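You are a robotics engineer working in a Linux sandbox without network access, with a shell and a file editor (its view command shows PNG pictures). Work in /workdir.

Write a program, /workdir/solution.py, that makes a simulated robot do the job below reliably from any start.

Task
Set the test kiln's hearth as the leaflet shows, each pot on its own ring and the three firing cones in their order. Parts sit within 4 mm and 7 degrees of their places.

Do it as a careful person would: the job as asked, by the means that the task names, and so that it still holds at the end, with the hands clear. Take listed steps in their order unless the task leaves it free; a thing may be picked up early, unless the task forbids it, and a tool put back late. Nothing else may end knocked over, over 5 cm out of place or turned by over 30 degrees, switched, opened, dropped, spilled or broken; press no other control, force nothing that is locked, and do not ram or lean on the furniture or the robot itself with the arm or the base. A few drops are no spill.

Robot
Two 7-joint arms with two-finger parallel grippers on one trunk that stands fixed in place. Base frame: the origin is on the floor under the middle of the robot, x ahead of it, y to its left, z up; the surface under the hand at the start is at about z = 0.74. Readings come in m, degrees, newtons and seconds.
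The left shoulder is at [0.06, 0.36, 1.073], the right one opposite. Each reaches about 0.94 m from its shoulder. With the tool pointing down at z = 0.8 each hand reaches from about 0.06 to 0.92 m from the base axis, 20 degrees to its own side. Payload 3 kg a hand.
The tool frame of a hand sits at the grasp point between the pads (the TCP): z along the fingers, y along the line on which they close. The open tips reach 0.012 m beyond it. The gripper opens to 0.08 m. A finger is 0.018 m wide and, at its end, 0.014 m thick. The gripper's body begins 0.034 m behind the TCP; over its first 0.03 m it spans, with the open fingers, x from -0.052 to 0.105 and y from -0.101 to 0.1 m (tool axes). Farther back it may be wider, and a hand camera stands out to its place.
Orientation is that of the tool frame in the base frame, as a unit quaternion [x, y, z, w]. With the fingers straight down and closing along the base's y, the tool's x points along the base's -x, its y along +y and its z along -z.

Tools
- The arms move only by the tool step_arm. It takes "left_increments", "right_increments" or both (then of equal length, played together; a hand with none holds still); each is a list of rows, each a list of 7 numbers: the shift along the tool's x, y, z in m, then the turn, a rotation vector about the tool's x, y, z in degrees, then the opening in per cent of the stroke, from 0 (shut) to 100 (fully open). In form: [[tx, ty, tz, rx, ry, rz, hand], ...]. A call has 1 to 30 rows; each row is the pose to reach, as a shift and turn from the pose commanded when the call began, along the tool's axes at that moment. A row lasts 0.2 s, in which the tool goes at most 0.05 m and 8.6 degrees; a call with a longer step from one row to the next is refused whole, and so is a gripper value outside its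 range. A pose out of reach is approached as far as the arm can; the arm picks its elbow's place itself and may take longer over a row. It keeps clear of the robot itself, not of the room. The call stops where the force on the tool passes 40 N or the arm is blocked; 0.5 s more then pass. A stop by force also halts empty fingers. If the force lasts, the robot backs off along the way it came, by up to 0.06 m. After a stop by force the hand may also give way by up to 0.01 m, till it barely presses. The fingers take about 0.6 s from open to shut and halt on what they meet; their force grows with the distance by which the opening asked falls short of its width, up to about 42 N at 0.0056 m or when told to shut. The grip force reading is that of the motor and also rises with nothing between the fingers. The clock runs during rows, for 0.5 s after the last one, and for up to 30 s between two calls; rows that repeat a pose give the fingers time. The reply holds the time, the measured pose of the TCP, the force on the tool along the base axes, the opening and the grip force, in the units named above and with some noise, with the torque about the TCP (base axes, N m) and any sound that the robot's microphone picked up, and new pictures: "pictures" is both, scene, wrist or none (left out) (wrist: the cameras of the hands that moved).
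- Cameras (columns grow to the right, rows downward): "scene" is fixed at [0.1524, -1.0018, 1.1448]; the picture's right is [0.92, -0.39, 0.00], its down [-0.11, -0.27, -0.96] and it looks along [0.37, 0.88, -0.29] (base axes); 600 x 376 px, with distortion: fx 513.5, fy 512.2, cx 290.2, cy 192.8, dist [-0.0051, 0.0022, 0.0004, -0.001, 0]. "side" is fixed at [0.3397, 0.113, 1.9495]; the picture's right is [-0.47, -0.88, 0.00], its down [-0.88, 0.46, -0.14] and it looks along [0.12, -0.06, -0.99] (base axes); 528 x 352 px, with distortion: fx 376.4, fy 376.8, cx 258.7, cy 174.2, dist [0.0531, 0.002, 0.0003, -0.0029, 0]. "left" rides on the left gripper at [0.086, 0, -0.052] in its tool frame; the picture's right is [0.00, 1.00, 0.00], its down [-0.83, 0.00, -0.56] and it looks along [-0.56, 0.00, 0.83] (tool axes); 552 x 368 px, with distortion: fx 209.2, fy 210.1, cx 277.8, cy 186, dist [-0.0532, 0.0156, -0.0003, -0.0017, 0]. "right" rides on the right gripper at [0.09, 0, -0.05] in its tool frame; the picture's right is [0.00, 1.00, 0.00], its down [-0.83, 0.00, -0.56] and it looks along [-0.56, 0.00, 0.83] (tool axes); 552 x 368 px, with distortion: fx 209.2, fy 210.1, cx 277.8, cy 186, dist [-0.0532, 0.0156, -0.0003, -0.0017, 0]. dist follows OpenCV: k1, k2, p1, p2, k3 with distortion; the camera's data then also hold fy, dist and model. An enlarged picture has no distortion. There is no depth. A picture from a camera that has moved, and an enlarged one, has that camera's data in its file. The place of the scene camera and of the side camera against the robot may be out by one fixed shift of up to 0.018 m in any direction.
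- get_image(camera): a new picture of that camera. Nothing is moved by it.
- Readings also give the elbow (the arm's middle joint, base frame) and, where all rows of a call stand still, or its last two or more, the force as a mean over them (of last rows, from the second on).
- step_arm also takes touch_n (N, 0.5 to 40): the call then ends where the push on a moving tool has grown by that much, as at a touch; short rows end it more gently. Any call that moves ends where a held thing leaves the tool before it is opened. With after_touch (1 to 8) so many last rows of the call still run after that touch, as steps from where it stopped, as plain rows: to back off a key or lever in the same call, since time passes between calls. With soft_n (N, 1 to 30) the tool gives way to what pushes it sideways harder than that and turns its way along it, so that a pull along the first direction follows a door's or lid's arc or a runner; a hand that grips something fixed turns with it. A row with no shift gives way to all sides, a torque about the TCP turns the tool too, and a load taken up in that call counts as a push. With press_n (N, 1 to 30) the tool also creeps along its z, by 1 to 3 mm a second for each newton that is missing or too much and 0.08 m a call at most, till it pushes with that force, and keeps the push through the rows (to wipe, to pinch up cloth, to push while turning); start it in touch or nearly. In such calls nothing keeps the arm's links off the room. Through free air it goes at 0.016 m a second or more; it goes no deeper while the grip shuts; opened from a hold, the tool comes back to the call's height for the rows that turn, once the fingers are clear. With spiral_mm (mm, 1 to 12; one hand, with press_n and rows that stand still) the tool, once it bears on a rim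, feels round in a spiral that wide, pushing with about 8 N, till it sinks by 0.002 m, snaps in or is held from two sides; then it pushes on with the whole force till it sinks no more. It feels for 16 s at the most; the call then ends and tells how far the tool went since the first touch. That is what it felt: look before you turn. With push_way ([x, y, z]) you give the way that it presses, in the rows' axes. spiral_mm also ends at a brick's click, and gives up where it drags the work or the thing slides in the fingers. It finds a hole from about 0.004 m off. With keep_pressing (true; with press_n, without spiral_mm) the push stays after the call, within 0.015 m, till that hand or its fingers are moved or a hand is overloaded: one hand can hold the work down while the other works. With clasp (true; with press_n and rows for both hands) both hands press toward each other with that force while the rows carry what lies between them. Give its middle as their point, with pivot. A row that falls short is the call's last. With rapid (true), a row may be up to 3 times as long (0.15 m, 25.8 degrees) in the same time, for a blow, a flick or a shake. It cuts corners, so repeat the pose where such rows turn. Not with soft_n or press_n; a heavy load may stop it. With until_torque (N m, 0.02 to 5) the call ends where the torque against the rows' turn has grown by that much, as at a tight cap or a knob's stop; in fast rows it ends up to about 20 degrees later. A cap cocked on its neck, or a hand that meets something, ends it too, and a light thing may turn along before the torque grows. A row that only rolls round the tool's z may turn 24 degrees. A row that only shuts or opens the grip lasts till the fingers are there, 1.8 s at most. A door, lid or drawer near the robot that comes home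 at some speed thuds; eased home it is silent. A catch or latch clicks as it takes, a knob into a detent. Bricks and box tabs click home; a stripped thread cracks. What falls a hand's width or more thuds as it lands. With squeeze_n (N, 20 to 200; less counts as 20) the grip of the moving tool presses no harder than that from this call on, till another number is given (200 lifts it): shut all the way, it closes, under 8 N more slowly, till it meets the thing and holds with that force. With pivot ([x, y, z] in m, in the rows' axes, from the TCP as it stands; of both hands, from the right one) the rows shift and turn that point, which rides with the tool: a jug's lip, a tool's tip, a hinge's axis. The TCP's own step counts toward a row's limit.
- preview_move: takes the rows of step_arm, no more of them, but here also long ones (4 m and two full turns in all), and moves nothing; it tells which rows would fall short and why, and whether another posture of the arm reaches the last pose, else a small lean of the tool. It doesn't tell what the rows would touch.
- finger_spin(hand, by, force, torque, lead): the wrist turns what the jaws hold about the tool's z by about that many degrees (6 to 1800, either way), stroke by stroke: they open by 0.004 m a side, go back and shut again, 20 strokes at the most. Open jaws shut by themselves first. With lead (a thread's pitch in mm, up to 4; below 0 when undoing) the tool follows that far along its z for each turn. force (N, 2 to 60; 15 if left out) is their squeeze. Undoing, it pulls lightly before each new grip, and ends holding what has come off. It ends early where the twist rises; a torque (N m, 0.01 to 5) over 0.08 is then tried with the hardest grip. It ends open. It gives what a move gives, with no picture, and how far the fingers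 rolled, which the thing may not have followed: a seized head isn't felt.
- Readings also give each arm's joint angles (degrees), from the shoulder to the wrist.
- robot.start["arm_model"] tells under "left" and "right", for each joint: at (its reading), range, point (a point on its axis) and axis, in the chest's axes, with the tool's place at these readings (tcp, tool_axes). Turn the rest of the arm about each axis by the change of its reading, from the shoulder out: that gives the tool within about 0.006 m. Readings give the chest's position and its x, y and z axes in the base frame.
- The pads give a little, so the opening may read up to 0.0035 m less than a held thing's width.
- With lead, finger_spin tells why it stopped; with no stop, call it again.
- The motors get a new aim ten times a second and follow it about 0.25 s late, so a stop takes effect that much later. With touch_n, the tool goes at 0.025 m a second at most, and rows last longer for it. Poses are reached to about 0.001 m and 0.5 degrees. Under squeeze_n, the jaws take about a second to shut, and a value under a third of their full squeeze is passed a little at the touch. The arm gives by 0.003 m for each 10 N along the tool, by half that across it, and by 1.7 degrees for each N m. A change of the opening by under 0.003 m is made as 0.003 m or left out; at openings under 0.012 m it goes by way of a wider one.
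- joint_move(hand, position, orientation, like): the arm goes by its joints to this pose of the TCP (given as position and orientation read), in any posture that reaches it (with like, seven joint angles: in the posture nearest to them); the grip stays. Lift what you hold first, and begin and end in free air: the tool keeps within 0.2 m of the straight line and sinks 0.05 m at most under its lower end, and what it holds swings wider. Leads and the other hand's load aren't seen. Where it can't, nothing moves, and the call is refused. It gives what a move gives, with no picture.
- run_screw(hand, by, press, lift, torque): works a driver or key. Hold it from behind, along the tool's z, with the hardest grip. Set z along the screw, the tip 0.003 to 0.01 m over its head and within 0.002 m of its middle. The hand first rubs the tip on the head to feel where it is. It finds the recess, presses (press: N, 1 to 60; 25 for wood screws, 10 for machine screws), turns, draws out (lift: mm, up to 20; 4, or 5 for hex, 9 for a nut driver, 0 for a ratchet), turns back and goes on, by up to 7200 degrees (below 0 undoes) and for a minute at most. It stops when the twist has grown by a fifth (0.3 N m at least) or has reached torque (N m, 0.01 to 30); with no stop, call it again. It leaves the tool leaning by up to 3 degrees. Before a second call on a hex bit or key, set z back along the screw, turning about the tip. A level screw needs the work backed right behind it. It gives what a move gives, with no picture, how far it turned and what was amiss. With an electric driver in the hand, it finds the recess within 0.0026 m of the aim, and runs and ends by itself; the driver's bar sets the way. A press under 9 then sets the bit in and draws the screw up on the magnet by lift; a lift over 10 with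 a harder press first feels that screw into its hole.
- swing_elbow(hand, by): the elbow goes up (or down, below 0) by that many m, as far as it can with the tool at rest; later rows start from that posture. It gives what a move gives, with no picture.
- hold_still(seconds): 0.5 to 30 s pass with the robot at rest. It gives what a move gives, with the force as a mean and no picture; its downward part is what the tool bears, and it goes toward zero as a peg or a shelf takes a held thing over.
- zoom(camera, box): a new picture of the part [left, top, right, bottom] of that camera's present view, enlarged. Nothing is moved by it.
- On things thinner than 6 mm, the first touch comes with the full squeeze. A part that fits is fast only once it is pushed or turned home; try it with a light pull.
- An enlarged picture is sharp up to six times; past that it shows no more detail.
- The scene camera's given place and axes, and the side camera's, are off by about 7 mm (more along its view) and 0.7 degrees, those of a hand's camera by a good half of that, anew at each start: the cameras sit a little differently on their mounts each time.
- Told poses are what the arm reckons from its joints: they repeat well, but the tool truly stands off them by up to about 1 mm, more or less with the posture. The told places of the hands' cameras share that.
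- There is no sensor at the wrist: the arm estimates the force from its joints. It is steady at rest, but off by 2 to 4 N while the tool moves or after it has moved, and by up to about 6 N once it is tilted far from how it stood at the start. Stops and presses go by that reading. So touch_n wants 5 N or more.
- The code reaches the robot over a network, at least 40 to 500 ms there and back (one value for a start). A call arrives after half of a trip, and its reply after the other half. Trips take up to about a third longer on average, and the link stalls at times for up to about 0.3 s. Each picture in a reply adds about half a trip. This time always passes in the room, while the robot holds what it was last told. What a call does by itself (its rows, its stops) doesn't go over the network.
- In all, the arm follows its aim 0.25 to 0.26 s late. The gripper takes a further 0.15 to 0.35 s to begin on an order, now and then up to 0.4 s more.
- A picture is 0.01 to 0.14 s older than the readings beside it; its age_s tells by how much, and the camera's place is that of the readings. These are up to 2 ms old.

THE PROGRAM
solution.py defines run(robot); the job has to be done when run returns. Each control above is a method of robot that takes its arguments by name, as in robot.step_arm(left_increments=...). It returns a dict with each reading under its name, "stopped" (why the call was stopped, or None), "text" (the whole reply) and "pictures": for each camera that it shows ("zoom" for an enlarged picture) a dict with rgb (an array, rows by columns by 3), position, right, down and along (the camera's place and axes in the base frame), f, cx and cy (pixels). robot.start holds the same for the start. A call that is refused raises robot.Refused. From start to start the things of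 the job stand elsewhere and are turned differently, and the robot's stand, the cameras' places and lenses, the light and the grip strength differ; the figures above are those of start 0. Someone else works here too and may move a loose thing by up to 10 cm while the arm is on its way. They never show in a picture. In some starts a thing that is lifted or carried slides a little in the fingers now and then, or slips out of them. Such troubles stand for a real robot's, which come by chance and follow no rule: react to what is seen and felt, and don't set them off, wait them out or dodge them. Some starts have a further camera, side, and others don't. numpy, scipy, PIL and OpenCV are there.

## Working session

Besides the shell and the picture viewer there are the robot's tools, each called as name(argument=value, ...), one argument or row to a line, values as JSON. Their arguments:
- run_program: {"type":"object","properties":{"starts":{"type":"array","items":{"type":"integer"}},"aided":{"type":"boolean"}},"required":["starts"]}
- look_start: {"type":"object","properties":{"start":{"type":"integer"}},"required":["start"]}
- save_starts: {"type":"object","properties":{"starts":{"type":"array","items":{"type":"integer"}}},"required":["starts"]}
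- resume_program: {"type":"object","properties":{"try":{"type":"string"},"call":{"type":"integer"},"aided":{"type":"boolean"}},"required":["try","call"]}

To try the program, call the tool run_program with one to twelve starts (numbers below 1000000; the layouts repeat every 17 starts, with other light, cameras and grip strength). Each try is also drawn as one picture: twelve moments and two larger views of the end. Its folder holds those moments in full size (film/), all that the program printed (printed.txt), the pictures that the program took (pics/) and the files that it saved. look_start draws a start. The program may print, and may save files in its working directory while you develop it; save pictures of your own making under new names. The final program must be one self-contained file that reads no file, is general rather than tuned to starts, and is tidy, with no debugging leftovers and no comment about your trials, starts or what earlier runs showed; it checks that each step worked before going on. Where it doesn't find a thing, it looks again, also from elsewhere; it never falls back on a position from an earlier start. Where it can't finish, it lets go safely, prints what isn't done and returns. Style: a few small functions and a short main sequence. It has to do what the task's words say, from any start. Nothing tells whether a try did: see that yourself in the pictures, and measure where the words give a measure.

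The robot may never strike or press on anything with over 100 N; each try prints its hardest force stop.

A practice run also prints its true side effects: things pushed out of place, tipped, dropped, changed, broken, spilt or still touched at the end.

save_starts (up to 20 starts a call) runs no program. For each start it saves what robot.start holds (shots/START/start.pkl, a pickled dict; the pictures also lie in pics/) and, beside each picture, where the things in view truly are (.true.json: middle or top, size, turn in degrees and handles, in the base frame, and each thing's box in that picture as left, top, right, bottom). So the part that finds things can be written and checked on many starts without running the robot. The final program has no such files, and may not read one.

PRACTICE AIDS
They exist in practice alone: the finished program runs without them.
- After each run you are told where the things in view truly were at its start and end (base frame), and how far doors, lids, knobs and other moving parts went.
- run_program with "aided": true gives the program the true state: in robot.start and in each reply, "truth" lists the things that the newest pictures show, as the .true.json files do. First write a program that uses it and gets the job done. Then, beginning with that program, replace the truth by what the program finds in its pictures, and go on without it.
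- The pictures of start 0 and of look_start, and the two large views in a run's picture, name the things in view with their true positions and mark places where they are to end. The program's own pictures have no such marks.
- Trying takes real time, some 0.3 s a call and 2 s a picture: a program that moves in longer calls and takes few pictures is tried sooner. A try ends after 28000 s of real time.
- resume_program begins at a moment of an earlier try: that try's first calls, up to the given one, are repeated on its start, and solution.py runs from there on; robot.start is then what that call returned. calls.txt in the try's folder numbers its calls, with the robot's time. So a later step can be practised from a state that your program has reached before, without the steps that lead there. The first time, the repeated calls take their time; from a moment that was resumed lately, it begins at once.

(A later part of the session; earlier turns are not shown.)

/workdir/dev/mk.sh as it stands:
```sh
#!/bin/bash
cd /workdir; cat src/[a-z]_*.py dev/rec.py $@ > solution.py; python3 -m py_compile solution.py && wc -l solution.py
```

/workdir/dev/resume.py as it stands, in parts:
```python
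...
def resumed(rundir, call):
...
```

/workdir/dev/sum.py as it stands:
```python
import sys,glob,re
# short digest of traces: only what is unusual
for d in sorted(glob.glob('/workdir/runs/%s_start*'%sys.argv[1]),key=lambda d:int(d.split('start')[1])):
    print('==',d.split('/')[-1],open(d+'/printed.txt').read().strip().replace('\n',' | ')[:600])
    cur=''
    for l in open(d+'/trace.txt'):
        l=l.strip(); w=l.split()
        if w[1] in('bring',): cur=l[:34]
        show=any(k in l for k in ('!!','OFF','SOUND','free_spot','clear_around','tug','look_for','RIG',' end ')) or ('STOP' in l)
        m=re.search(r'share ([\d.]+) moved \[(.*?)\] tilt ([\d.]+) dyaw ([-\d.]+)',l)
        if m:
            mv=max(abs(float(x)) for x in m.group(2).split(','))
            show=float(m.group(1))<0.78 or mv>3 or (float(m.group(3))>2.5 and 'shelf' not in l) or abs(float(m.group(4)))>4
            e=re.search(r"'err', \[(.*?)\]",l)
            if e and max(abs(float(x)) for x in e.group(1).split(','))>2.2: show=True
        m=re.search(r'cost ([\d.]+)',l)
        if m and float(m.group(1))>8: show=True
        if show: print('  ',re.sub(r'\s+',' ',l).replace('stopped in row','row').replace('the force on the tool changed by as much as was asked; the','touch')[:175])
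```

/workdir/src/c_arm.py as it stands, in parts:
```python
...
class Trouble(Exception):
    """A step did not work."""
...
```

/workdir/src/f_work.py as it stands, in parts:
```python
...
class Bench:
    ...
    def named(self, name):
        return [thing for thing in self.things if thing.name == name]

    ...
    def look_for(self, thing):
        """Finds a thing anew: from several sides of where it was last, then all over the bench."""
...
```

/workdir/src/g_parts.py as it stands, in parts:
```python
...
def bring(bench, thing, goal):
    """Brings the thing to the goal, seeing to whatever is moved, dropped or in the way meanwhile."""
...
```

```bash
cd /workdir; cat src/e_survey.py src/f_work.py
```

```text
# ---------------------------------------------------------------- getting to know the bench

WHOLE_BENCH = (0.27, 0.68)         # how far from the hearth things may stand


def within_reach(arm, pose):
    while arm.stretch(pose) > 0.68:
        pose = pose + 0.01 * (arm.shoulder - pose.at) * (1, 1, 0)
    return pose


def viewpoint(arm, target, distance, swing=0, lean=0):
    """A pose in reach from which the hand's camera faces the target."""
    pose = pointing(target, arm.bearing(target) + swing * arm.sign, lean)
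    return within_reach(arm, pose + -pose.axes @ (arm.camera['position'] + distance * arm.camera['along']))


def parking(arm):
    return pointing((0.45, 0.42 * arm.sign, 1.08))


def overview(arm, yaw=0):
    """Poses from which a hand's camera takes in its side of the bench."""
    return [within_reach(arm, pointing((x, y * arm.sign, 1.08), yaw * arm.sign, lean)) for x, y, lean in (
        (0.50, 0.42, -10), (0.68, 0.40, -15), (0.52, 0.10, -10), (0.66, 0.10, -15))]


def pictures_from(arm, poses, *zoom):
    """Pictures from the poses, after which the hand is parked."""
    views = []
    for pose in poses:
        arm.go(pose)
        views.append(arm.look(*zoom))
    arm.go(arm.pose + max(1.08 - arm.pose.at[2], 0) * UP, parking(arm))
    arm.straighten()
    return views


def first_look(arms, hearth):
    """Each hand in turn pictures its side of the bench and then the hearth from all round."""
    wide, close = [], []
    for arm in arms:
        pictures_from(arm, [])
    for arm in arms:
        wide += pictures_from(arm, overview(arm))
        guesses = search(hearth.moved(Pose(np.array([0.68, 0, BENCH]))), wide[-4:], (0.25, 0.25), cell=0.004)
        if not guesses:
            raise Trouble('the hearth was not found')
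        hearth.set(guesses[0][1])
        middle = hearth.spot((0, 0))
        close += pictures_from(arm, [viewpoint(arm, middle, *how) for how in (
            (0.28, 90, 0), (0.26, 40, -20), (0.33, 0, 15), (0.26, -60, -10), (0.28, -130, 0))], middle, 0.11)
    calibrate(arms, wide + close, hearth)
    return wide


def calibrate(arms, views, hearth):
    """Finds how each camera sits on its hand, and the hearth's place, from the rings in all views."""
    sightings = []
    for view in views:
        seen = hearth.moved(hearth)
        if fit(seen, [view], (20, 20, 14, 0, 0, 3)) > 0.4 and fit(seen, [view], (2, 2, 2, 1, 1, 1)) > 0.6:
            trace = Trace(seen, view, view.clear(), 0.001)
            offsets, strength = trace.peaks()
            sightings.append((trace, offsets, np.sqrt(strength)))
    if any(sum(trace.view.lens is arm.lens for trace, _, _ in sightings) < 4 for arm in arms):
        raise Trouble("the hearth's rings were not seen well enough to calibrate the cameras")

    def misfit(x):
        for k, arm in enumerate(arms):
            arm.lens.mount[:] = x[4 + 9 * k:13 + 9 * k]
        hearth.set(Pose(x[:3], spin(x[3] * UP)))
        priors = np.r_[(x[2] - BENCH) / 0.0001, x[4:] / np.tile(np.repeat([0.006, 0.007, 0.0007], 3), len(arms))]
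        return np.concatenate([weight * (trace.shifts(hearth) - offsets) / 0.0013 for trace, offsets, weight in sightings] + [priors])
    x = least_squares(misfit, np.r_[hearth.at, np.radians(hearth.yaw), np.zeros(9 * len(arms))], x_scale=0.001).x
    misfit(least_squares(misfit, x, x_scale=0.001, loss='soft_l1', f_scale=0.6).x)


def room_heights(views, things):
    """Tall wherever the bench's top is not seen (kiln, leaflet, wall) and where the kiln's handles stand out,
    but level beyond the bench's open front and right edges; and the corner where these meet."""
    grid = CORNER + CELL * np.dstack(np.indices(CELLS))
    free = plan_view(views, [view.clear() for view in views], 'bench', grid, BENCH)[0] > 0.6
    free = cv2.morphologyEx(free.astype(np.uint8), cv2.MORPH_OPEN, disc(0.005))
    front, right = np.argmax(free.sum(1) * CELL > 0.6), np.argmax(free.sum(0) * CELL > 0.2)
    covered = Relief(0, things).widened[max(MARGINS)] > 0
    tall = cv2.morphologyEx(((free == 0) & ~covered).astype(np.uint8), cv2.MORPH_OPEN, disc(0.03))
    tall[:front + 14] = tall[front + 14]
    tall[:, :right + 14] = tall[:, [right + 14]]
    cores = (cv2.distanceTransform(tall, cv2.DIST_L2, 5) * CELL > 0.14) * (1 - tall[0])
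    tall = cv2.dilate(tall, disc(0.005)) | cv2.dilate(cores, np.ones((int(0.09 / CELL), int(0.4 / CELL))))
    return np.where(tall, BENCH + 0.34, BENCH).astype(np.float32), grid[front, right]


def cone_in(rack, colour, views):
    """The cone of that colour, in the rack's hole where most of that colour stands."""
    def seen(hole):
        points = np.array([[rack.spot(hole, z) for z in (0.025, 0.035, 0.045)]])
        return sum(sample(view.like(colour), view.project(points)).sum() for view in views)
    return Thing(rack.spot(max(RACK_HOLES, key=seen), CONE_FOOT), rack.axes, colour + ' cone', CONE, colour)


# ---------------------------------------------------------------- the bench and what is known of it

class Bench:
    """The two arms, the things as they were last seen, and the goal of each part in the leaflet's order."""

    def __init__(self, robot):
        self.arms = [Arm(robot, side) for side in SIDES]
        self.hearth = part('hearth', HEARTH, 'brick')
        self.things, self.goals = [self.hearth], {}
        self.room, self.corner = BENCH, CORNER
        self.stops = []            # where an arm has met something or fallen short

    def others(self, *left_out):
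        return [thing for thing in self.things if thing not in left_out]

    def relief(self, *left_out):
        return Relief(self.room, self.others(*left_out))

    def named(self, name):
        return [thing for thing in self.things if thing.name == name]

    def to_do(self):
        return [thing for thing, goal in self.goals.items() if not seated(thing, goal, 1.25)]

    def arm_for(self, thing):
        return self.arms[int(thing.at[1] < self.hearth.at[1])]

    def socket(self, pose):
        """The thing into whose hole this pose goes and that hole, or None."""
        return next(((thing, hole) for thing in self.things for hole in thing.shape.holes
                     if np.linalg.norm((thing.spot(hole) - pose.at)[:2]) < 0.007
                     and 0.002 < pose.at[2] - thing.at[2] < thing.shape.height), None)

    def park(self):
        """Takes both hands out of the way; one that still holds something first lowers it till it rests."""
        for arm in sorted(self.arms, key=lambda arm: -arm.pose.axes[2, 2]):
            if arm.load:
                arm.go(arm.pose + (BENCH - arm.load.points[:, 2].min() - 0.005) * UP, step=0.005, touch_n=6)
                arm.set_grip(min(arm.opening + 0.012, WIDE_OPEN))
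            if np.linalg.norm(arm.pose.at - parking(arm).at) > 0.01:
                with suppress(OutOfReach):
                    self.travel(arm, parking(arm))
                arm.straighten()

    def face(self, arm, pose):
        """Brings an open hand as near as it gets to a pose from which it is to look."""
        with suppress(OutOfReach):
            self.travel(arm, pose, grip=WIDE_OPEN)

    def travel(self, arm, end, grip=None):
        """Up, across and down, no higher than hand and load need to clear everything."""
        relief, start = self.relief(arm.load), arm.pose
        carried = finger_points(max(arm.opening, grip or 0))
        if arm.load:
            carried = np.r_[carried, start.inverse().world(surface(arm.load))]
        level = max(pose.at[2] + relief.depth(np.r_[arm_points(arm, pose), pose.world(carried)], 0.010) + 0.015
                    for pose in [start] + arm.between(start, end, 0.012))
        above = [pose + max(min(level, 1.12) - pose.at[2], 0) * UP for pose in (start, end)]
        if arm.load and not arm.can_reach(*above, end):
            raise OutOfReach(arm, end, 'would fall short')
        if above[0].at[2] > start.at[2] + 0.002:
            arm.go(above[0], step=0.02)
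        arm.go(above[1], grip=grip, step=0.03 if arm.load else 0.045)
        if above[1].at[2] > end.at[2]:
            arm.go(end, step=0.02)

    def survey(self):
        views = first_look(self.arms, self.hearth)
        wanted = [part('three-ring shelf', MIDDLE_SHELF, 'white'), part('top shelf', TOP_SHELF, 'white')]
        wanted += [part(colour + ' cup', CUP, colour) for colour in ('yellow', 'red', 'white')]
        wanted += [part(colour + ' bottle', BOTTLE, colour) for colour in ('green', 'blue', 'black')]
        wanted += [part('short prop', SHORT_PROP, 'brown') for _ in PINS] + [part('jar', JAR, 'brown')]
        wanted += [part('tall prop', TALL_PROP, 'tan') for _ in PINS] + [part('lid', LID, 'brown')]
        wanted += [part('rack', RACK, 'tan'), part('cone holder', HOLDER, 'brick')]
        yaws = [-50, 50]
        for thing in wanted:
            while not find(thing, [Pose(self.hearth.at + STAND.height * thing.shelf * UP)], views, WHOLE_BENCH, self.things):
                if not yaws:
                    raise Trouble(f'the {thing.name} was not found')
                yaw = yaws.pop()
                views += [view for arm in self.arms for view in pictures_from(arm, overview(arm, yaw))]
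            self.things.append(thing)
        self.things += [Thing(shelf.at - STAND.height * UP, shelf.axes, 'stand', STAND) for shelf in wanted[:2]]
        self.things += [cone_in(*self.named('rack'), colour, views) for colour in CONE_COLOURS]
        self.room, self.corner = room_heights(views, self.things)

    def sight(self, arm, thing, play=None, frame=None):
        """Measures the thing in an enlarged picture. Returns whether it was there."""
        view = arm.look(thing.middle, 0.6 * max(thing.shape.height, 2 * thing.shape.radius) + 0.012)
        seen, known = thing.moved(thing), self.others(thing)
        if fit(seen, [view], play, known, frame) < 0.62 or view.coloured(seen, 'bench', known) > 0.3:
            return False
        thing.set(seen)
        return True

    def centred(self, arm, pose):
        """The pose itself or, if it goes into a hole, the pose in that hole as it is seen now."""
        if not (pose.upright and self.socket(pose)):
            return pose
        thing, hole = self.socket(pose)
        if not self.sight(arm, thing):
            raise Lost(thing, 'is not where it was')
        return Pose(np.r_[thing.spot(hole)[:2], pose.at[2]], pose.axes)

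    def review(self, arm):
        """Sees that the loose things in view still stand where they stood."""
        view = arm.look()
        for thing in self.others(self.hearth):
            if thing.at[2] < BENCH + 0.002 and thing.colour and view.coloured(thing, 'bench', self.others(thing)) > 0.5:
                raise Lost(thing, 'has been moved')

    def resting(self, thing):
        """The poses in which a thing may have come to rest about its last place: on any top or in a hole, at any tilt."""
        if thing.shape not in GRIPS:
            return [Pose(np.r_[thing.at[:2], BENCH + STAND.height * thing.shelf])]
        near = [other for other in self.others(thing) if other.shape.flat and gaps(thing.at * (1, 1, 0), other) < 0.06]
        levels = [BENCH] + [other.spot((0, 0))[2] for other in near]
        levels += [other.at[2] + CONE_FOOT for other in near if other.shape.holes and thing.shape is CONE]
        levels += [self.goals[thing].at[2]] * bool(gaps(thing.at * (1, 1, 0), self.hearth) < 0.06)
        ways = [thing.shape.tilted(tilt) for tilt in range(0, 181, 18)] + [BOTTLE.tilted(90, 45)] * (thing.shape is BOTTLE)
        return [way + np.r_[thing.at[:2], level] for level in set(np.round(levels, 3)) for way in ways]

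    def look_for(self, thing):
        """Finds a thing anew: from several sides of where it was last, then all over the bench."""
        self.park()
        arm, poses, views = self.arm_for(thing), self.resting(thing), []
        riders = {rider: thing.inverse() @ rider for rider in self.things if thing in (self.socket(rider) or ())}
        target = np.r_[thing.at[:2], max(pose.at[2] for pose in poses if pose.upright)]
        rounds = [([(arm, viewpoint(arm, target, 0.24, swing, -10)) for swing in (0, 70, -75, -130)], (0.13, 0.13)),
                  ([(arm, pose) for arm in self.arms for pose in overview(arm) + [parking(arm)]], (0.4, 0.9))]
        for stations, span in rounds:
            relief = self.relief()
            for arm, pose in stations:
                self.face(arm, pose + max(relief.depth(arm_points(arm, pose), 0.016) + 0.06, 0) * UP)
                views.append(arm.look())
            if find(thing, poses, views, span, self.others(thing, *riders)):
                for rider, seat in riders.items():
                    rider.set(thing @ seat)
                return
        raise Trouble(f'the {thing.name} was not found again')

    def inspect(self, parts):
        """Measures the parts of one level once more, from a second side where one is hidden."""
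        target = self.hearth.spot((0, 0), min(thing.middle[2] for thing in parts) - BENCH)
        for arm in self.arms[::-1]:
            if parts:
                self.park()
                self.face(arm, viewpoint(arm, target, 0.24, 0, -10))
                parts = [thing for thing in parts if not self.sight(arm, thing)]
        for thing in parts:
            self.look_for(thing)
```

```bash
cd /workdir; cat src/g_parts.py src/z_main.py; cat dev/rec.py dev/resume.py
```

```text
# ---------------------------------------------------------------- handling the small parts

class NoWay(Trouble):
    """No grasp has room."""

    def __init__(self, thing):
        super().__init__(f'no way was found to take the {thing.name} to its place')


def seated(thing, goal, slack=1.0):
    twist = wrap(thing.yaw - goal.yaw, thing.shape.period) if thing.shape.period else 0
    return thing.upright and np.linalg.norm(thing.at - goal.at) < 0.0028 * slack and abs(twist) < 4.5 * slack


def over(thing, tool, gap):
    """The tool raised, with the fingers sliding past the thing, till their tips are that far clear of it."""
    way = unit(UP - tool.axes[2, 1] * tool.axes[:, 1])
    return tool + ((thing.points @ way).max() - (tool.world(finger_points(0.02)) @ way).min() + gap) * way


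def choose(bench, thing, goal):
    """The best plan that the arm can carry out and that keeps away from where it has met something."""
    for plan in plans(bench.arms, bench.relief(thing), thing, goal)[:8]:
        ends = thing @ plan.pick, goal @ plan.place
        met = any(stop.arm is plan.arm and alike(stop.pose, end, 0.08, 18) for stop in bench.stops for end in ends)
        if not met and plan.arm.can_reach(*(end + rise * UP for end in ends for rise in (0.08, 0, 0.08))):
            return plan
    raise NoWay(thing)


def approach(bench, arm, thing, above, opening):
    """Brings the hand to a pose above the thing, checking the things around, and measures it from there."""
    bench.travel(arm, above + max(BENCH + 0.16 - above.at[2], 0) * UP, grip=opening)
    bench.review(arm)
    arm.go(above, step=0.025)
    thing.set(bench.centred(arm, thing))
    if not bench.sight(arm, thing, (1.5, 1.5, 0, 0, 0, 3) if thing.upright and bench.socket(thing) else None):
        raise Lost(thing, 'is not where it was')


def take(bench, plan, thing):
    arm, grip = plan.arm, plan.grip
    approach(bench, arm, thing, over(thing, thing @ plan.pick, 0.02), grip.width + grip.spare)
    tool = thing @ plan.pick
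    across, clear = tool.axes[:, 1], over(thing, tool, 0.004)
    for shift in (0, 0.0015, -0.0015):
        arm.go(clear + shift * across, step=0.008)
        arm.go(tool + shift * across, step=0.005, touch_n=7)
        if arm.pose.at[2] < tool.at[2] + 0.003:
            break
    else:
        raise Lost(thing, 'was in the way of the fingers')
    arm.set_grip(0, squeeze_n=20 if thing.shape is CONE else 200)
    if abs(arm.opening - grip.width) > 0.004:
        arm.set_grip(grip.width + grip.spare)
        raise Lost(thing, 'was missed by the fingers')
    thing.set(thing + (arm.pose.at - tool.at) @ across * across)
    arm.load = thing


def feel_held(bench, plan):
    """Measures how the load sits in the fingers; from the side the camera can't tell."""
    thing = plan.arm.load
    if not plan.sideways:
        bench.sight(plan.arm, thing, (6, 2, 8, 2, 8, 5 * bool(thing.shape.period)), plan.arm.pose)


def put(bench, plan, goal):
    """Sets the load down on the goal and lets go. Returns whether it sits there."""
    arm, thing = plan.arm, plan.arm.load
    turning, on_bench = plan.place @ plan.pick.inverse(), thing.moved(goal).points[:, 2].min() < BENCH + 0.003
    engages, hover = (0, 0.03) if on_bench else (ENGAGES.get(thing.shape, 0), 0.014)
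    press = 0.006 if on_bench else 0.003 if thing.shape is CONE else -0.0005       # a shelf would tip under a push

    def tool(height):
        return goal @ turning @ thing.inverse() @ arm.pose + height * UP
    bench.travel(arm, tool(engages + hover))
    goal = bench.centred(arm, goal)
    feel_held(bench, plan)
    for attempt, shift in enumerate([(0, 0), (0, 0), *0.0018 * compass(4), *0.003 * compass(6)]):
        arm.settle(tool(engages + 0.003) + np.r_[shift, 0], 0.0005 if thing.shape is CONE else 0.001)
        arm.go(arm.pose + (goal.at[2] - thing.at[2] - press) * UP, step=0.0012, touch_n=6)
        if thing.at[2] < goal.at[2] + 0.004 or (attempt and not engages):
            break
        arm.go(arm.pose + 0.014 * UP, step=0.005)
        feel_held(bench, plan)
    else:
        raise Trouble(f'the {thing.name} would not go into its place')
    thing.set(goal @ turning)
    if not let_go(bench, plan, thing):
        bench.look_for(thing)
    return seated(thing, goal)


def let_go(bench, plan, thing):
    """Opens the fingers and lifts them off; a part that clings to a pad is set down again.
    Returns whether the part is then seen standing there."""
    arm, low = plan.arm, plan.arm.pose
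    for wider in (0, 0.008, 0.016):
        arm.set_grip(plan.grip.width + min(plan.grip.spare, 0.012) + wider)
        arm.go(over(thing, low, 0.02), step=0.008)
        if plan.sideways or not thing.upright:
            return False
        if bench.sight(arm, thing):
            return True
        if not bench.sight(arm, thing.moved(thing + (arm.pose.at - low.at)), (6, 12, 8, 12, 12, 0), arm.pose):
            return False
        arm.go(low + -0.003 * UP, step=0.005, touch_n=6)
    raise Trouble(f'the {thing.name} clings to the fingers')


def transfer(bench, thing, goal):
    """Takes the thing to the goal, or back to where it stood if that fails. Returns whether it sits on the goal."""
    plan = choose(bench, thing, goal)
    take(bench, plan, thing)
    origin = Pose(thing.at, thing.axes)
    try:
        return put(bench, plan, goal)
    finally:
        if plan.arm.load:
            put(bench, replace(plan, place=plan.pick), origin)


# ---------------------------------------------------------------- handling the shelves

def lay_shelf(bench, shelf, goal):
    """Levers the shelf off its stand and lays it on the props, or back on its stand if that fails."""
    arm = bench.arm_for(shelf)
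    bench.face(arm, viewpoint(arm, shelf.middle, 0.27, 0, -10))
    bench.review(arm)
    if not bench.sight(arm, shelf, (6, 6, 0, 0, 0, 4)):
        raise Lost(shelf, 'is not where it was')
    ways = shelf_plans(arm, bench.room, bench.others(shelf), shelf, goal)
    if not ways:
        raise NoWay(shelf)
    plan = ways[min(sum(stop.arm is arm for stop in bench.stops), len(ways) - 1)]
    path, origin = levering(shelf, plan), Pose(shelf.at, shelf.axes)
    take_shelf(bench, plan, shelf, path)
    try:
        return put_shelf(bench, plan, goal)
    finally:
        if arm.load:
            bench.travel(arm, path[-1][0])
            ease_off(arm, path[::-1])
            shelf.set(origin)


def take_shelf(bench, plan, shelf, path):
    arm = plan.arm
    bench.travel(arm, path[0][0] + 0.06 * UP, grip=path[0][1])
    arm.go(path[0][0], step=0.02)
    for pose, opening in path[1:]:
        arm.go(pose, grip=opening, step=0.005)
    arm.go(arm.pose + -0.004 * UP, grip=0, squeeze_n=200)
    arm.set_grip(0)
    if abs(arm.opening - shelf.shape.height) > 0.003:
        ease_off(arm, path[::-1])
        raise Lost(shelf, 'was missed by the fingers')
    outward = arm.sign * shelf.axes[:, 1]
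    shelf.set(arm.pose @ plan.hold.inverse())
    arm.load = shelf
    arm.go(arm.pose + (0.035 * UP + 0.012 * outward), step=0.008)


def ease_off(arm, path):
    """Opens the fingers little by little and draws them off a shelf."""
    for opening in np.arange(0.013, path[0][1], 0.006):
        arm.set_grip(opening)
    for pose, opening in path:
        arm.go(pose, grip=opening, step=0.008)


def put_shelf(bench, plan, goal):
    """Lowers the held shelf over the pins while the other hand's camera watches it."""
    arm, shelf = plan.arm, plan.arm.load
    watcher = next(other for other in bench.arms if other is not arm)

    def tool(height):
        return landing(goal, arm.sign) @ shelf.inverse() @ arm.pose + height * UP
    bench.travel(arm, tool(0.04))
    bench.face(watcher, viewpoint(watcher, shelf.middle, 0.27, 0, -10))
    for shift in [(0, 0), (0, 0), *0.002 * compass(4)]:
        for play in ((12, 12, 8, 3, 3, 6), (4, 4, 3, 1, 1, 2)):
            if not bench.sight(watcher, shelf, play):
                raise Trouble(f'the {shelf.name} was not seen in the hand')
            arm.go(tool(0.025) + np.r_[shift, 0], step=0.005)
        arm.go(tool(0.001) + np.r_[shift, 0], step=0.0015, touch_n=7)
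        if shelf.at[2] < goal.at[2] + 0.01:
            break
        arm.go(tool(0.028), step=0.005)
    else:
        raise Trouble(f'the {shelf.name} would not go over the pins')
    ease_off(arm, leaving(goal, replace(plan, hold=shelf.inverse() @ arm.pose)))
    shelf.set(goal)
    if not (bench.sight(watcher, shelf, (5, 5, 5, 2, 2, 3)) and seated(shelf, goal)):
        raise Trouble(f'the {shelf.name} does not lie on its props')
    return True


# ---------------------------------------------------------------- the job

@contextmanager
def recovering(bench):
    """Finds again what a step has lost, and notes where an arm has met something."""
    try:
        bench.park()
        yield
    except Lost as loss:
        print(loss)
        bench.look_for(loss.thing)
    except Blocked as stop:
        print(stop)
        bench.stops.append(stop)


def bring(bench, thing, goal):
    """Brings the thing to the goal, seeing to whatever is moved, dropped or in the way meanwhile."""
    for _ in range(10):
        with recovering(bench):
            try:
                if thing.fallen:
                    stand_up(bench, thing)
                elif (lay_shelf if thing.shelf else transfer)(bench, thing, goal):
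                    return
            except NoWay:
                if not (tug(bench, thing) or clear_around(bench, thing)):
                    raise
    raise Trouble(f'the {thing.name} would not sit in its place')


def stand_up(bench, thing):
    """Turns a fallen thing back onto its foot or, failing that, lays it where that can be done."""
    for pose in free_spots(bench, thing, bench.others(thing))[:6]:
        with suppress(NoWay):
            return transfer(bench, thing, pose)
    raise NoWay(thing)


def open_bench(bench, thing, reliefs, lanes):
    """Places on the bench with room for the thing, out of the lanes; the nearest first."""
    reach = max(thing.shape.radius, thing.fallen * thing.shape.height / 2) + 0.012
    around = np.c_[np.r_[compass(8) / 2, compass(24)] * reach, np.full(32, 0.001)]
    places = itertools.product(np.arange(bench.corner[0] + reach + 0.008, 1, 0.02), np.arange(bench.corner[1] + 0.1, 0.7, 0.02))
    spots = [Pose(np.array([x, y, BENCH]), turn('z', 37 * k)) for k, (x, y) in enumerate(places)]
    return [spot for spot in sorted(spots, key=lambda spot: np.linalg.norm(spot.at - thing.at))
            if max(relief.depth(spot.world(around), 0.016) for relief in reliefs) < 0 and gaps(lanes, thing.moved(spot)).min() > 0.025]


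def free_spots(bench, thing, later, lanes=np.zeros((1, 3)), worst=np.inf):
    """Poses on the bench, best first, from which the thing can go on when the bench is as in later."""
    now, then, shape = bench.relief(thing), Relief(bench.room, later), thing.shape
    tilts = (0, RIGHTS[shape] / 2, RIGHTS[shape], 135 if shape is LID else 88) if thing.fallen else (0,)
    spots = open_bench(bench, thing, (now, then), lanes) if plans(bench.arms, now, thing, thing) else []
    found = []
    for k, spot in enumerate(spots[:600:5]):
        for rank, tilt in enumerate(tilts):
            pose = spot @ shape.tilted(tilt)
            there = plans(bench.arms, now, thing, pose)
            step = (thing.moved(pose), spot @ shape.tilted(tilts[1])) if rank == 3 else (thing.moved(spot), bench.goals[thing])
            onward = there and plans(bench.arms, then, *step)
            if onward and onward[0].cost < worst:
                found.append((there[0].cost + onward[0].cost + (0, 2, 4, 16)[rank] + 10 * np.linalg.norm(spot.at - thing.at), pose))
        if any(cost < 5 + 0.6 * k for cost, _ in found):
            break
    if not found:
        raise NoWay(thing)
    return [pose for _, pose in sorted(found, key=lambda way: way[0])]


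def tugs(bench, thing):
    """The ways to slide a part a little, under the shut finger tips, to where it can be taken: cost, arm, tool, shift."""
    relief, top = bench.relief(thing), np.r_[thing.middle[:2], thing.points[:, 2].max()]
    tools = [pointing(top, yaw, lean) @ Pose(-0.012 * UP) for yaw in range(0, 360, 15) for lean in (0, -15, 15, 30)]
    across = unit(thing.axes[:, 1] * (1, 1, 0))
    for length, way in itertools.product((0.02, 0.04, 0.06, 0.09), compass(12)):
        shift, shares = length * way @ (across, np.cross(across, UP)), np.linspace(0, 1, round(length / 0.012) + 1)
        end, rolls = thing.moved(thing + shift), not thing.shape.period and abs(shift @ across) > 0.018
        free = max(relief.depth(surface(thing) + share * shift + 0.002 * UP, 0.003) for share in shares[1:]) < 0
        if free and not rolls and (end.middle[:2] > bench.corner + 0.03).all():
            for onward, arm, tool in itertools.product(plans(bench.arms, relief, end, end)[:1], bench.arms, tools):
                cost = max(relief.cost(arm, tool + share * shift, 0) for share in shares) + 8 * (1 + tool.axes[2, 2])
                yield onward.cost / 2 + cost + 50 * length, arm, tool, shift


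def wedged(bench, thing):
    return not any(plan.cost < 18 for plan in plans(bench.arms, bench.relief(thing), thing, thing))


def tug(bench, thing):
    """Slides a low part that is wedged out into the open. Returns whether it did."""
    if not (thing.fallen or thing.shape is HOLDER) or not wedged(bench, thing):
        return False
    for cost, arm, tool, shift in sorted(tugs(bench, thing), key=lambda way: way[0])[:8]:
        if cost < np.inf and arm.can_reach(tool + 0.08 * UP, tool, tool + shift):
            approach(bench, arm, thing, tool + 0.05 * UP, 0)
            arm.go(tool + -0.004 * UP, step=0.004, touch_n=6)
            with suppress(OutOfReach):
                arm.go(arm.pose + shift, step=0.002, press_n=9)
            thing.set(thing + shift)
            arm.go(arm.pose + 0.03 * UP, step=0.005)
            bench.look_for(thing)
            return True
    return False


def clear_around(bench, thing):
    """Moves the nearest loose part away from the thing. Returns whether there was one."""
    reach = thing.shape.radius + 0.09
    near = [other for other in bench.to_do() if other is not thing and not other.shelf and not bench.socket(other)
            and np.linalg.norm((other.middle - thing.middle)[:2]) < reach + 0.02]
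    for other in sorted(near, key=lambda other: np.linalg.norm(other.middle - thing.middle)):
        zone = np.c_[thing.middle[:2] + np.concatenate([share * reach * compass(24) for share in (0.3, 0.65, 1)]), np.zeros(72)]
        with suppress(NoWay):
            bring(bench, other, free_spots(bench, other, bench.others(other), zone)[0])
            return True
    return False


def make_room(bench):
    """Looks ahead through the steps and sets aside what a shelf would hit or the stack would shut in."""
    parts, futures, lanes = bench.to_do(), [], []
    loose = [thing for thing in parts if thing.upright and not thing.shelf and not bench.socket(thing)]
    for k, thing in enumerate(parts):
        futures.append(bench.others(*parts[:k + 1]) + [earlier.moved(bench.goals[earlier]) for earlier in parts[:k]])
        if thing.shelf:
            fixed = [other for other in futures[k] if other not in loose]
            lanes += [(k, plan.lane) for plan in shelf_plans(bench.arm_for(thing), bench.room, fixed, thing, bench.goals[thing])[:1]]
    for k, thing in enumerate(parts):
        if thing in loose:
            ahead = np.concatenate([lane for when, lane in lanes if when < k] + [np.zeros((1, 3))])
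            ways = plans(bench.arms, Relief(bench.room, futures[k]), thing, bench.goals[thing])
            cost = ways[0].cost if ways and gaps(ahead, thing).min() > 0.012 else np.inf
            for _ in range(0 if ways else 3):
                with recovering(bench):
                    if wedged(bench, thing) and not tug(bench, thing):
                        clear_around(bench, thing)
            if cost > 9:
                with suppress(NoWay):
                    bring(bench, thing, free_spots(bench, thing, futures[k], ahead, cost - 2)[0])


def leaflet(bench):
    """The parts in the leaflet's order, each with its place."""
    first = HEARTH.height
    second = first + 0.088 + MIDDLE_SHELF.height
    third = second + 0.060 + TOP_SHELF.height
    steps = [('tall prop', first, PINS), ('black bottle', first, [BACK_RING]), ('green bottle', first, [LEFT_RING]),
             ('blue bottle', first, [RIGHT_RING]), ('three-ring shelf', second - MIDDLE_SHELF.height, [(0, 0)]),
             ('short prop', second, PINS), ('red cup', second, [BACK_RING]), ('white cup', second, [LEFT_RING]),
             ('yellow cup', second, [RIGHT_RING]), ('top shelf', third - TOP_SHELF.height, [(0, 0)]),
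             ('cone holder', third, [HOLDER_FRAME]), ('jar', third, [JAR_RING]), ('lid', third + JAR.height - ENGAGES[LID], [JAR_RING])]
    steps += [(colour + ' cone', third + CONE_FOOT, [np.add(HOLDER_FRAME, hole)]) for colour, hole in zip(CONE_COLOURS, CONE_HOLES)]
    return {thing: Pose(bench.hearth.spot(place, level), bench.hearth.axes) for name, level, places in steps
            for thing, place in zip(sorted(bench.named(name), key=lambda thing: thing.at[1]), places)}


def set_level(bench, parts):
    """Sets the parts that stand on one level, looks them over and sets again what is off."""
    make_room(bench)
    for _ in range(3):
        for thing in parts:
            if thing in bench.to_do():
                bring(bench, thing, bench.goals[thing])
        bench.inspect([thing for thing in parts if not thing.shelf])
        if not set(parts) & set(bench.to_do()):
            return
    raise Trouble('a level would not stay as it was set')


def run(robot):
    bench = Bench(robot)
    try:
        bench.survey()
        bench.goals = leaflet(bench)
        parts = list(bench.goals)
        middle, top = (k for k, thing in enumerate(parts) if thing.shelf)
        for level in (parts[:middle], parts[middle:top], parts[top:]):
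            set_level(bench, level)
    except (Trouble, robot.Refused) as trouble:
        print(f'Stopped because {trouble}. Not set:', ', '.join(thing.name for thing in bench.to_do()) or 'all parts')
    with suppress(Trouble, robot.Refused):
        bench.park()


# ---- dev instrumentation
import pickle, time, traceback, os
LOG = []; TRUTH = {}; OUT = open('trace.txt', 'w'); CALLS = [0]; JOINTS = open('joints.txt', 'w')
def note(*a):
    print(CALLS[0], *a, file=OUT, flush=True)
def r1(x): return np.round(np.array(x) * 1000, 1).tolist()
class Spy:
    def __init__(s, r): s.r = r; s.start = r.start; s.Refused = r.Refused
    def __getattr__(s, n):
        def f(**kw):
            CALLS[0] += 1
            out = getattr(s.r, n)(**kw)
            if out.get('truth'): TRUTH['now'] = out['truth']
            if n == 'preview_move' and 'short' in out['text']: note('   preview:', out['text'][:200])
            if n == 'step_arm':
                h = 'left' if 'left_increments' in kw else 'right'
                if out['stopped']: note('   STOP', out['stopped'][:90], out[h + '_position'], out[h + '_force'], out[h + '_opening'])
                snd = {k: v for k, v in out.items() if 'sound' in k or 'hear' in k}
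                if snd: note('   SOUND', snd)
                print(CALLS[0], h, out[h + '_position'], [round(a) for a in out[h + '_joint angles']], out[h + '_elbow'], out[h + '_force'], out[h + '_opening'], file=JOINTS, flush=True)
                TRUTH['elbow'] = max(TRUTH.get('elbow', 0), out['left_elbow'][1])
            return out
        return f
def true_of(thing):
    key = {'three-ring shelf': 'three', 'top shelf': 'top kiln', 'tall prop': 'tall', 'short prop': 'short', 'jar': 'brown', 'lid': 'salt jar lid', 'cone holder': 'cone plaque'}.get(thing.name, thing.name.split()[0])
    c = [t for t in TRUTH.get('now', []) if t['name'].startswith(key) and thing.name.split()[-1].replace('holder', 'plaque') in t['name']]
    return min(c, key=lambda t: np.linalg.norm(t['centre'] - thing.middle)) if c else None
_look = Arm.look
def _logged(self, at=None, radius=None):
    v = _look(self, at, radius)
    LOG.append(dict(call=CALLS[0], hand=self.side, pose=(self.pose.at, self.pose.axes), opening=self.opening, pic=v.picture, truth=TRUTH.get('now')))
    return v
Arm.look = _logged
_fit = fit
def fit(thing, views, play=None, known=(), frame=None):
    before = thing.moved(thing); share = _fit(thing, views, play, known, frame)
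    if len(views) == 1 and LOG and views[0].picture is LOG[-1]['pic'] and 'dist' not in views[0].picture and thing.name != 'hearth':
        LOG[-1].setdefault('fits', []).append(dict(name=thing.name, before=(before.at, before.axes), after=(thing.at, thing.axes), play=play, share=share, frame=frame and (frame.at, frame.axes), known=[(t.name, t.at, t.axes) for t in known]))
        t = true_of(thing)
        note('  fit', thing.name, 'held' if play and play[2] else '', 'share %.2f' % share, 'moved', r1(thing.at - before.at), 'tilt %.1f' % np.degrees(np.arccos(min(1, thing.axes[2, 2]))), 'dyaw %.1f' % wrap(thing.yaw - before.yaw), 'z %.4f' % thing.at[2],
             ('err', r1(thing.middle - t['centre']), t['tilt'], round(wrap(thing.yaw - t['yaw'], 90)) if thing.shape.period else '') if t else '')
    return share
_move = Arm.go
def _moved(self, *stops, **kw):
    _move(self, *stops, **kw); st = self.reading['stopped']
    e = self.pose.at - stops[-1].at; a = np.degrees(Rotation.from_matrix(self.pose.axes.T @ stops[-1].axes).magnitude())
    if not st and (np.linalg.norm(e) > 0.0045 or a > 1.5): note('   OFF', self.side, r1(e), round(a, 1), 'at', np.round(stops[-1].at, 3), 'stretch %.3f' % self.stretch(stops[-1]), self.reading[self.side + '_joint angles'])
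Arm.go = _moved
_grip = Arm.set_grip
def _gripped(self, opening, **kw):
    _grip(self, opening, **kw)
    if opening == 0: note('  shut', self.opening, self.reading[self.side + '_finger_force'], self.reading[self.side + '_force'])
Arm.set_grip = _gripped
_settle = Arm.settle
def _settled(self, pose, within):
    c = CALLS[0]; _settle(self, pose, within); note('  settle', CALLS[0] - c, r1(self.pose.at - pose.at))
Arm.settle = _settled
def _wrap(name, text, after=None):
    f = getattr(Bench, name, None) or globals()[name]
    def g(self, *a, **k):
        note(name, text(self, *a))
        try: r = f(self, *a, **k)
        except Trouble as e:
            note('  !!', type(e).__name__, e); raise
        if after: note('  ->', name, after(self, r, *a))
        return r
    if hasattr(Bench, name): setattr(Bench, name, g)
    else: globals()[name] = g
def _state(b):
    return dict(things=[(t.name, t.at, t.axes) for t in b.things], mounts={a.side: a.lens.mount.copy() for a in b.arms}, steps=[(b.things.index(t), g.at, g.axes) for t, g in b.goals.items()], corner=b.corner)
STATES = {}
def _start(b, t, g, *a):
    STATES[CALLS[0]] = _state(b); return '%s %s -> %s' % (t.name, np.round(t.at, 3), r1(g.at - b.hearth.at))
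def _found(b, r, t):
    tr = true_of(t); return '%s middle %s tilt %.0f' % (t.name, np.round(t.middle, 3), np.degrees(np.arccos(min(1, t.axes[2, 2])))) + (' err %s tilt %s' % (r1(t.middle - tr['centre']), tr['tilt']) if tr else '')
_wrap('bring', _start)
_wrap('take', lambda b, p, t: '%s cost %.1f tips %d pick %s place %s' % (p.arm.side, p.cost, 1000 * p.grip.tips, np.round(p.arm.unwound(t @ p.pick)[3:]), np.round(np.degrees(np.arctan2(-p.place.axes[1, 0], -p.place.axes[0, 0])))))
_wrap('take_shelf', lambda b, p, t, *a: '%s cost %.1f hold %s %s' % (p.arm.side, p.cost, r1(p.hold.at), np.round(p.hold.axes[:, 2], 2)))
_wrap('look_for', lambda b, t: t.name, _found); _wrap('free_spots', lambda b, t, *a: t.name, lambda b, r, *a: '%s tilt %.0f' % (np.round(r[0].at, 3), np.degrees(np.arccos(min(1, r[0].axes[2, 2]))))); _wrap('inspect', lambda b, p: ''); _wrap('clear_around', lambda b, t: t.name); _wrap('tug', lambda b, t: '%s %s' % (t.name, np.round(t.middle, 3)), lambda b, r, t: r)
_init = Bench.__init__
def _inited(self, robot):
    _init(self, robot); TRUTH['bench'] = self
Bench.__init__ = _inited
_run = run
def run(robot):
    t0 = time.time()
    try: _run(Spy(robot))
    except Exception: print(traceback.format_exc()[-900:])
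    b = TRUTH['bench']
    note('end', 'elbow y', TRUTH.get('elbow'), 'hearth', b.hearth.at, 'cpu', round(time.process_time()), 'real', round(time.time() - t0))
    pickle.dump(dict(log=LOG, mounts={a.side: a.lens.mount for a in b.arms}, hearth=(b.hearth.at, b.hearth.axes), states=STATES, room=np.asarray(b.room) > 0.9), open('log.pkl', 'wb'))

# ---- dev: go on from a saved state
def restore(bench, rundir, call):
    D = pickle.load(open('/workdir/runs/' + rundir + '/log.pkl', 'rb')); S = D['states'][call]
    K = {'hearth':(HEARTH,'brick'),'three-ring shelf':(MIDDLE_SHELF,'white'),'top shelf':(TOP_SHELF,'white'),'short prop':(SHORT_PROP,'brown'),'tall prop':(TALL_PROP,'tan'),'jar':(JAR,'brown'),'lid':(LID,'brown'),'rack':(RACK,'tan'),'cone holder':(HOLDER,'brick'),'stand':(STAND,'')}
    bench.things = [Thing(at, ax, n, *(K.get(n) or ({'cup':CUP,'bottle':BOTTLE,'cone':CONE}[n.split()[1]], n.split()[0]))) for n, at, ax in S['things']]
    bench.hearth = bench.things[0]; bench.corner, room = corner_of(S, D['room'])
    bench.room = np.where(room, BENCH + 0.34, BENCH).astype(np.float32)
    for a in bench.arms:
        a.lens.mount[:] = S['mounts'][a.side]
        first = next(l for l in D['log'] if l['hand'] == a.side)
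        View(first['pic'], a.lens, []).like('bench')
    bench.goals = {bench.things[k]: Pose(at, ax) for k, at, ax in S['steps']}
def resumed(rundir, call):
    def survey(self): restore(self, rundir, call)
    Bench.survey = survey
    globals()['leaflet'] = lambda bench: bench.goals
    _i = Arm.__init__
    def init(self, robot, side):
        S0 = pickle.load(open('/workdir/shots/0/start.pkl', 'rb')); L = pickle.load(open('/workdir/runs/' + rundir + '/log.pkl', 'rb'))['log']
        robot.start.setdefault('arm_model', S0['arm_model']); robot.start.setdefault('chest position', S0['chest position'])
        robot.start['pictures'] = dict(robot.start.get('pictures') or {}, **robot.get_image(camera=side)['pictures'])
        _i(self, robot, side); self.grip = self.opening
    Arm.__init__ = init

def corner_of(S, room):
    if 'corner' in S: return S['corner'], room
    room = room.copy(); i = int((S['front'] + 0.1 - CORNER[0]) / CELL); j = np.argmax(~room[i]); room[:, :j + 14] = room[:, [j + 14]]
    return np.array([S['front'], CORNER[1] + j * CELL]), room
```

```bash
cd /workdir; ls runs | tail -20; python3 dev/sum.py 033_start205 | grep -v "STOP row.*touch" | tail -30; tail -30 runs/033_start205*/trace.txt; cat /tmp/x.py
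```

```text
025_start205
026_start108
027_start108
028_start108
029_start108
030_start106
031_start205
032_start205
033_start108
033_start113
033_start200
033_start204
033_start205
033_start209
033_start210
033_start211
033_start212
033_start213
033_start214
033_start215
292   settle 1 [-0.0, 0.1, -0.1]
296   fit short prop  share 0.99 moved [0.2, -0.2, 0.0] tilt 0.0 dyaw 0.0 z 0.8760 ('err', [0.5, -1.1, 0.4], 0, '')
296 bring red cup [ 0.448 -0.43   0.74 ] -> [46.0, 0.0, 136.0]
299 take right cost 1.3 tips 28 pick [ 0. -0. 30.] place 60.0
303   fit red cup  share 0.99 moved [-0.7, -0.0, 0.0] tilt 0.0 dyaw 0.0 z 0.7400 ('err', [0.0, -0.9, 0.0], 0, '')
306   shut 0.0489 30.3 [0.9, 0.0, -0.8]
310   fit red cup held share 1.00 moved [-0.3, -0.3, -0.5] tilt 0.6 dyaw -0.0 z 0.8883 ('err', [0.1, -1.6, -0.7], 0, '')
311   settle 1 [-0.2, -0.5, -0.4]
315   fit red cup  share 0.97 moved [0.0, -0.4, 0.0] tilt 0.0 dyaw 0.0 z 0.8760 ('err', [0.3, -1.2, 0.0], 0, '')
315 bring white cup [ 0.388 -0.328  0.74 ] -> [-44.0, 64.0, 136.0]
318 take right cost 1.3 tips 28 pick [ 0. -0. 45.] place 45.0
322   fit white cup  share 1.00 moved [-0.4, -0.5, 0.0] tilt 0.0 dyaw 0.0 z 0.7400 ('err', [0.4, -1.5, 0.0], 0, '')
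325   shut 0.0481 31.1 [-0.6, -1.8, 0.5]
329   fit white cup held share 0.95 moved [0.0, -0.1, 0.1] tilt 0.2 dyaw 0.0 z 0.8870 ('err', [0.3, -1.9, -0.0], 0, '')
330   settle 1 [0.2, 0.2, 0.1]
334   fit white cup  share 0.97 moved [0.2, 0.6, 0.0] tilt 0.0 dyaw 0.0 z 0.8760 ('err', [-0.5, -1.2, 0.0], 0, '')
334 bring yellow cup [ 0.472 -0.134  0.74 ] -> [-44.0, -64.0, 136.0]
338 take right cost 1.2 tips 28 pick [ 0. -0. 75.] place 150.0
342   fit yellow cup  share 1.00 moved [0.1, -0.5, 0.0] tilt 0.0 dyaw 0.0 z 0.7400 ('err', [0.4, -1.8, 0.0], 0, '')
345   shut 0.0487 31.3 [0.7, -0.7, 0.5]
347    STOP stopped in row 6 (right hand): the held thing left the tool; the commanded pose is now the [0.4733, -0.1337, 0.881] [1.8, -1.1, 0.7] 0.0178
347 look_for yellow cup
358   -> look_for yellow cup middle [ 0.521 -0.102  0.765] tilt 90 err [0.9, -1.0, 1.9] tilt 88
361 free_spots yellow cup
361   !! NoWay no way was found to take the yellow cup to its place
361 tug yellow cup [ 0.521 -0.102  0.765]
361   -> tug False
361 clear_around yellow cup
361   !! NoWay no way was found to take the yellow cup to its place
361 end elbow y 0.512 hearth [0.58532332 0.04917431 0.74001289] cpu 53 real 673
resumed('024_start205', 64)
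def set_level(bench, parts):
    jar, = bench.named('jar'); arm = bench.arms[1]
    jar.set(Pose(np.r_[arm.pose.at[:2], BENCH]))
    hold = jar.inverse() @ arm.pose
    print(let_go(bench, Plan(0, arm, GRIPS[JAR][0], hold, hold), jar), jar.at)
    raise Trouble('end of the test')
```

```bash
cd /workdir; cat > /tmp/x.py <<'E'
resumed('033_start205', 334)
def set_level(bench, parts):
    cup, = bench.named('yellow cup')
    bench.look_for(cup)
    bring(bench, cup, bench.goals[cup])
    raise Trouble('end of the test')
E
sh dev/mk.sh dev/resume.py /tmp/x.py; sed -n 345,350p runs/033_start205/calls.txt
```

```text
1687 solution.py
345 710.9 s step_arm
346 711.4 s preview_move
347 713.4 s step_arm
348 715.0 s step_arm
349 718.5 s step_arm
350 721.5 s step_arm
```

resume_program(
  try="033_start205",
  call=347,
  aided=true,
)

```text
start 205: the program ran to its end; ended at 952 s after 91 calls; force stops 0; side effects: none; picture: runs/034_start205/film.png
truly, at the start (base frame, m): tall kiln prop middle [0.457, 0.108, 0.793], turned -40.0 degrees; tall kiln prop middle [0.38, 0.465, 0.793], turned 152.0 degrees; tall kiln prop middle [0.54, 0.239, 0.793], turned -58.0 degrees; green bud bottle middle [0.5, -0.213, 0.778], turned -69.0 degrees; black bud bottle middle [0.373, -0.152, 0.778], turned 109.0 degrees; blue bud bottle middle [0.75, -0.006, 0.778], turned 158.0 degrees; three-ring kiln shelf middle [0.672, 0.347, 0.779], turned -84.0 degrees; short kiln prop middle [0.455, 0.285, 0.779], turned 7.0 degrees; short kiln prop middle [0.568, 0.185, 0.779], turned -26.0 degrees; short kiln prop middle [0.4, 0.19, 0.779], turned -18.0 degrees; white sake cup middle [0.387, -0.327, 0.763], turned 47.0 degrees; red sake cup middle [0.447, -0.429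, 0.763], turned -137.0 degrees; yellow sake cup middle [0.472, -0.133, 0.763], turned 68.0 degrees; top kiln shelf middle [0.632, -0.236, 0.779], turned -91.0 degrees; brown salt jar middle [0.619, -0.436, 0.759], turned -10.0 degrees; salt jar lid middle [0.688, -0.339, 0.753], turned 59.0 degrees
truly, at the end (base frame, m): tall kiln prop middle [0.646, -0.028, 0.833], turned -55.0 degrees; tall kiln prop middle [0.525, 0.05, 0.833], turned 107.0 degrees; tall kiln prop middle [0.645, 0.128, 0.833], turned -58.0 degrees; green bud bottle middle [0.541, 0.115, 0.818], turned -89.0 degrees; black bud bottle middle [0.631, 0.049, 0.818], turned 179.0 degrees; blue bud bottle middle [0.542, -0.014, 0.818], turned -92.0 degrees; three-ring kiln shelf middle [0.585, 0.05, 0.872], turned -90.0 degrees; short kiln prop middle [0.525, 0.05, 0.915], turned -8.0 degrees; short kiln prop middle [0.645, -0.028, 0.915], turned -10.0 degrees; short kiln prop middle [0.645, 0.128, 0.915], turned -3.0 degrees; white sake cup middle [0.542, 0.115, 0.899], turned 47.0 degrees; red sake cup middle [0.631, 0.05, 0.899], turned -107.0 degrees; yellow sake cup middle [0.54, -0.014, 0.899], turned 94.0 degrees; top kiln shelf middle [0.632, -0.236, 0.779], turned -91.0 degrees; brown salt jar middle [0.614, -0.492, 0.759], turned -22.0 degrees; salt jar lid middle [0.688, -0.339, 0.753], turned 59.0 degrees
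Stopped because end of the test. Not set: top shelf, cone holder, jar, lid, pink cone, yellow cone, green cone
```

```bash
cd /workdir; cat runs/034_start205/trace.txt | cut -c1-200
```

```text
2 look_for yellow cup
12   -> look_for yellow cup middle [ 0.521 -0.102  0.765] tilt 90 err [0.7, -0.9, 1.9] tilt 88
12 bring yellow cup [ 0.498 -0.099  0.765] -> [-44.0, -64.0, 136.0]
15 free_spots yellow cup
15   -> free_spots [ 0.384 -0.172  0.763] tilt 88
16 take right cost 9.8 tips 14 pick [15. -2. 83.] place -120.0
20   fit yellow cup  share 0.98 moved [-0.2, -1.9, 0.0] tilt 90.0 dyaw 1.6 z 0.7649 ('err', [0.6, -2.1, 1.9], 88, '')
23   shut 0.0451 31.1 [1.2, -0.2, 0.7]
27   settle 1 [-0.4, 0.2, -0.3]
28    STOP stopped in row 5 (right hand): the force on the tool changed by as much as was asked; the  [0.4032, -0.1859, 0.7846] [0.0, -0.4, 0.2] 0.0451
30 look_for yellow cup
41   -> look_for yellow cup middle [ 0.39  -0.192  0.762] tilt 75 err [0.8, -0.9, -1.2] tilt 76
43 free_spots yellow cup
43   -> free_spots [ 0.375 -0.172  0.74 ] tilt 0
44 take right cost 2.7 tips 24 pick [ 16.   5. 119.] place 165.0
48   fit yellow cup  share 0.84 moved [0.2, 0.1, 0.0] tilt 74.8 dyaw 0.3 z 0.7558 ('err', [1.1, -0.8, -1.2], 76, '')
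51   shut 0.0489 30.7 [-0.3, -0.3, 0.3]
55   settle 1 [0.5, -0.4, 0.5]
56    STOP stopped in row 6 (right hand): the force on the tool changed by as much as was asked; the  [0.3728, -0.1706, 0.7786] [2.5, 0.4, 1.1] 0.0489
58 look_for yellow cup
70   -> look_for yellow cup middle [ 0.374 -0.171  0.763] tilt 0 err [0.4, -0.4, 0.0] tilt 0
73 take right cost 1.2 tips 28 pick [ 0. -0. 75.] place 150.0
77   fit yellow cup  share 1.00 moved [-0.2, -0.8, 0.0] tilt 0.0 dyaw 0.0 z 0.7400 ('err', [0.2, -1.2, 0.0], 0, '')
80   shut 0.0491 31.2 [0.0, -0.5, 1.0]
85   fit yellow cup held share 0.98 moved [1.2, 0.3, -0.2] tilt 0.6 dyaw -0.0 z 0.8904 ('err', [1.7, -0.8, 0.4], 0, '')
86   settle 1 [-0.1, -0.1, -0.8]
90   fit yellow cup  share 0.99 moved [-0.0, -0.5, 0.0] tilt 0.0 dyaw 0.0 z 0.8760 ('err', [1.3, -1.3, 0.0], 0, '')
91 end elbow y 0.35 hearth [0.58532332 0.04917431 0.74001289] cpu 39 real 158
```

```bash
cd /workdir; sh dev/mk.sh; rm -rf dev/src_v5; cp -r src dev/src_v5
```

```text
1652 solution.py
```

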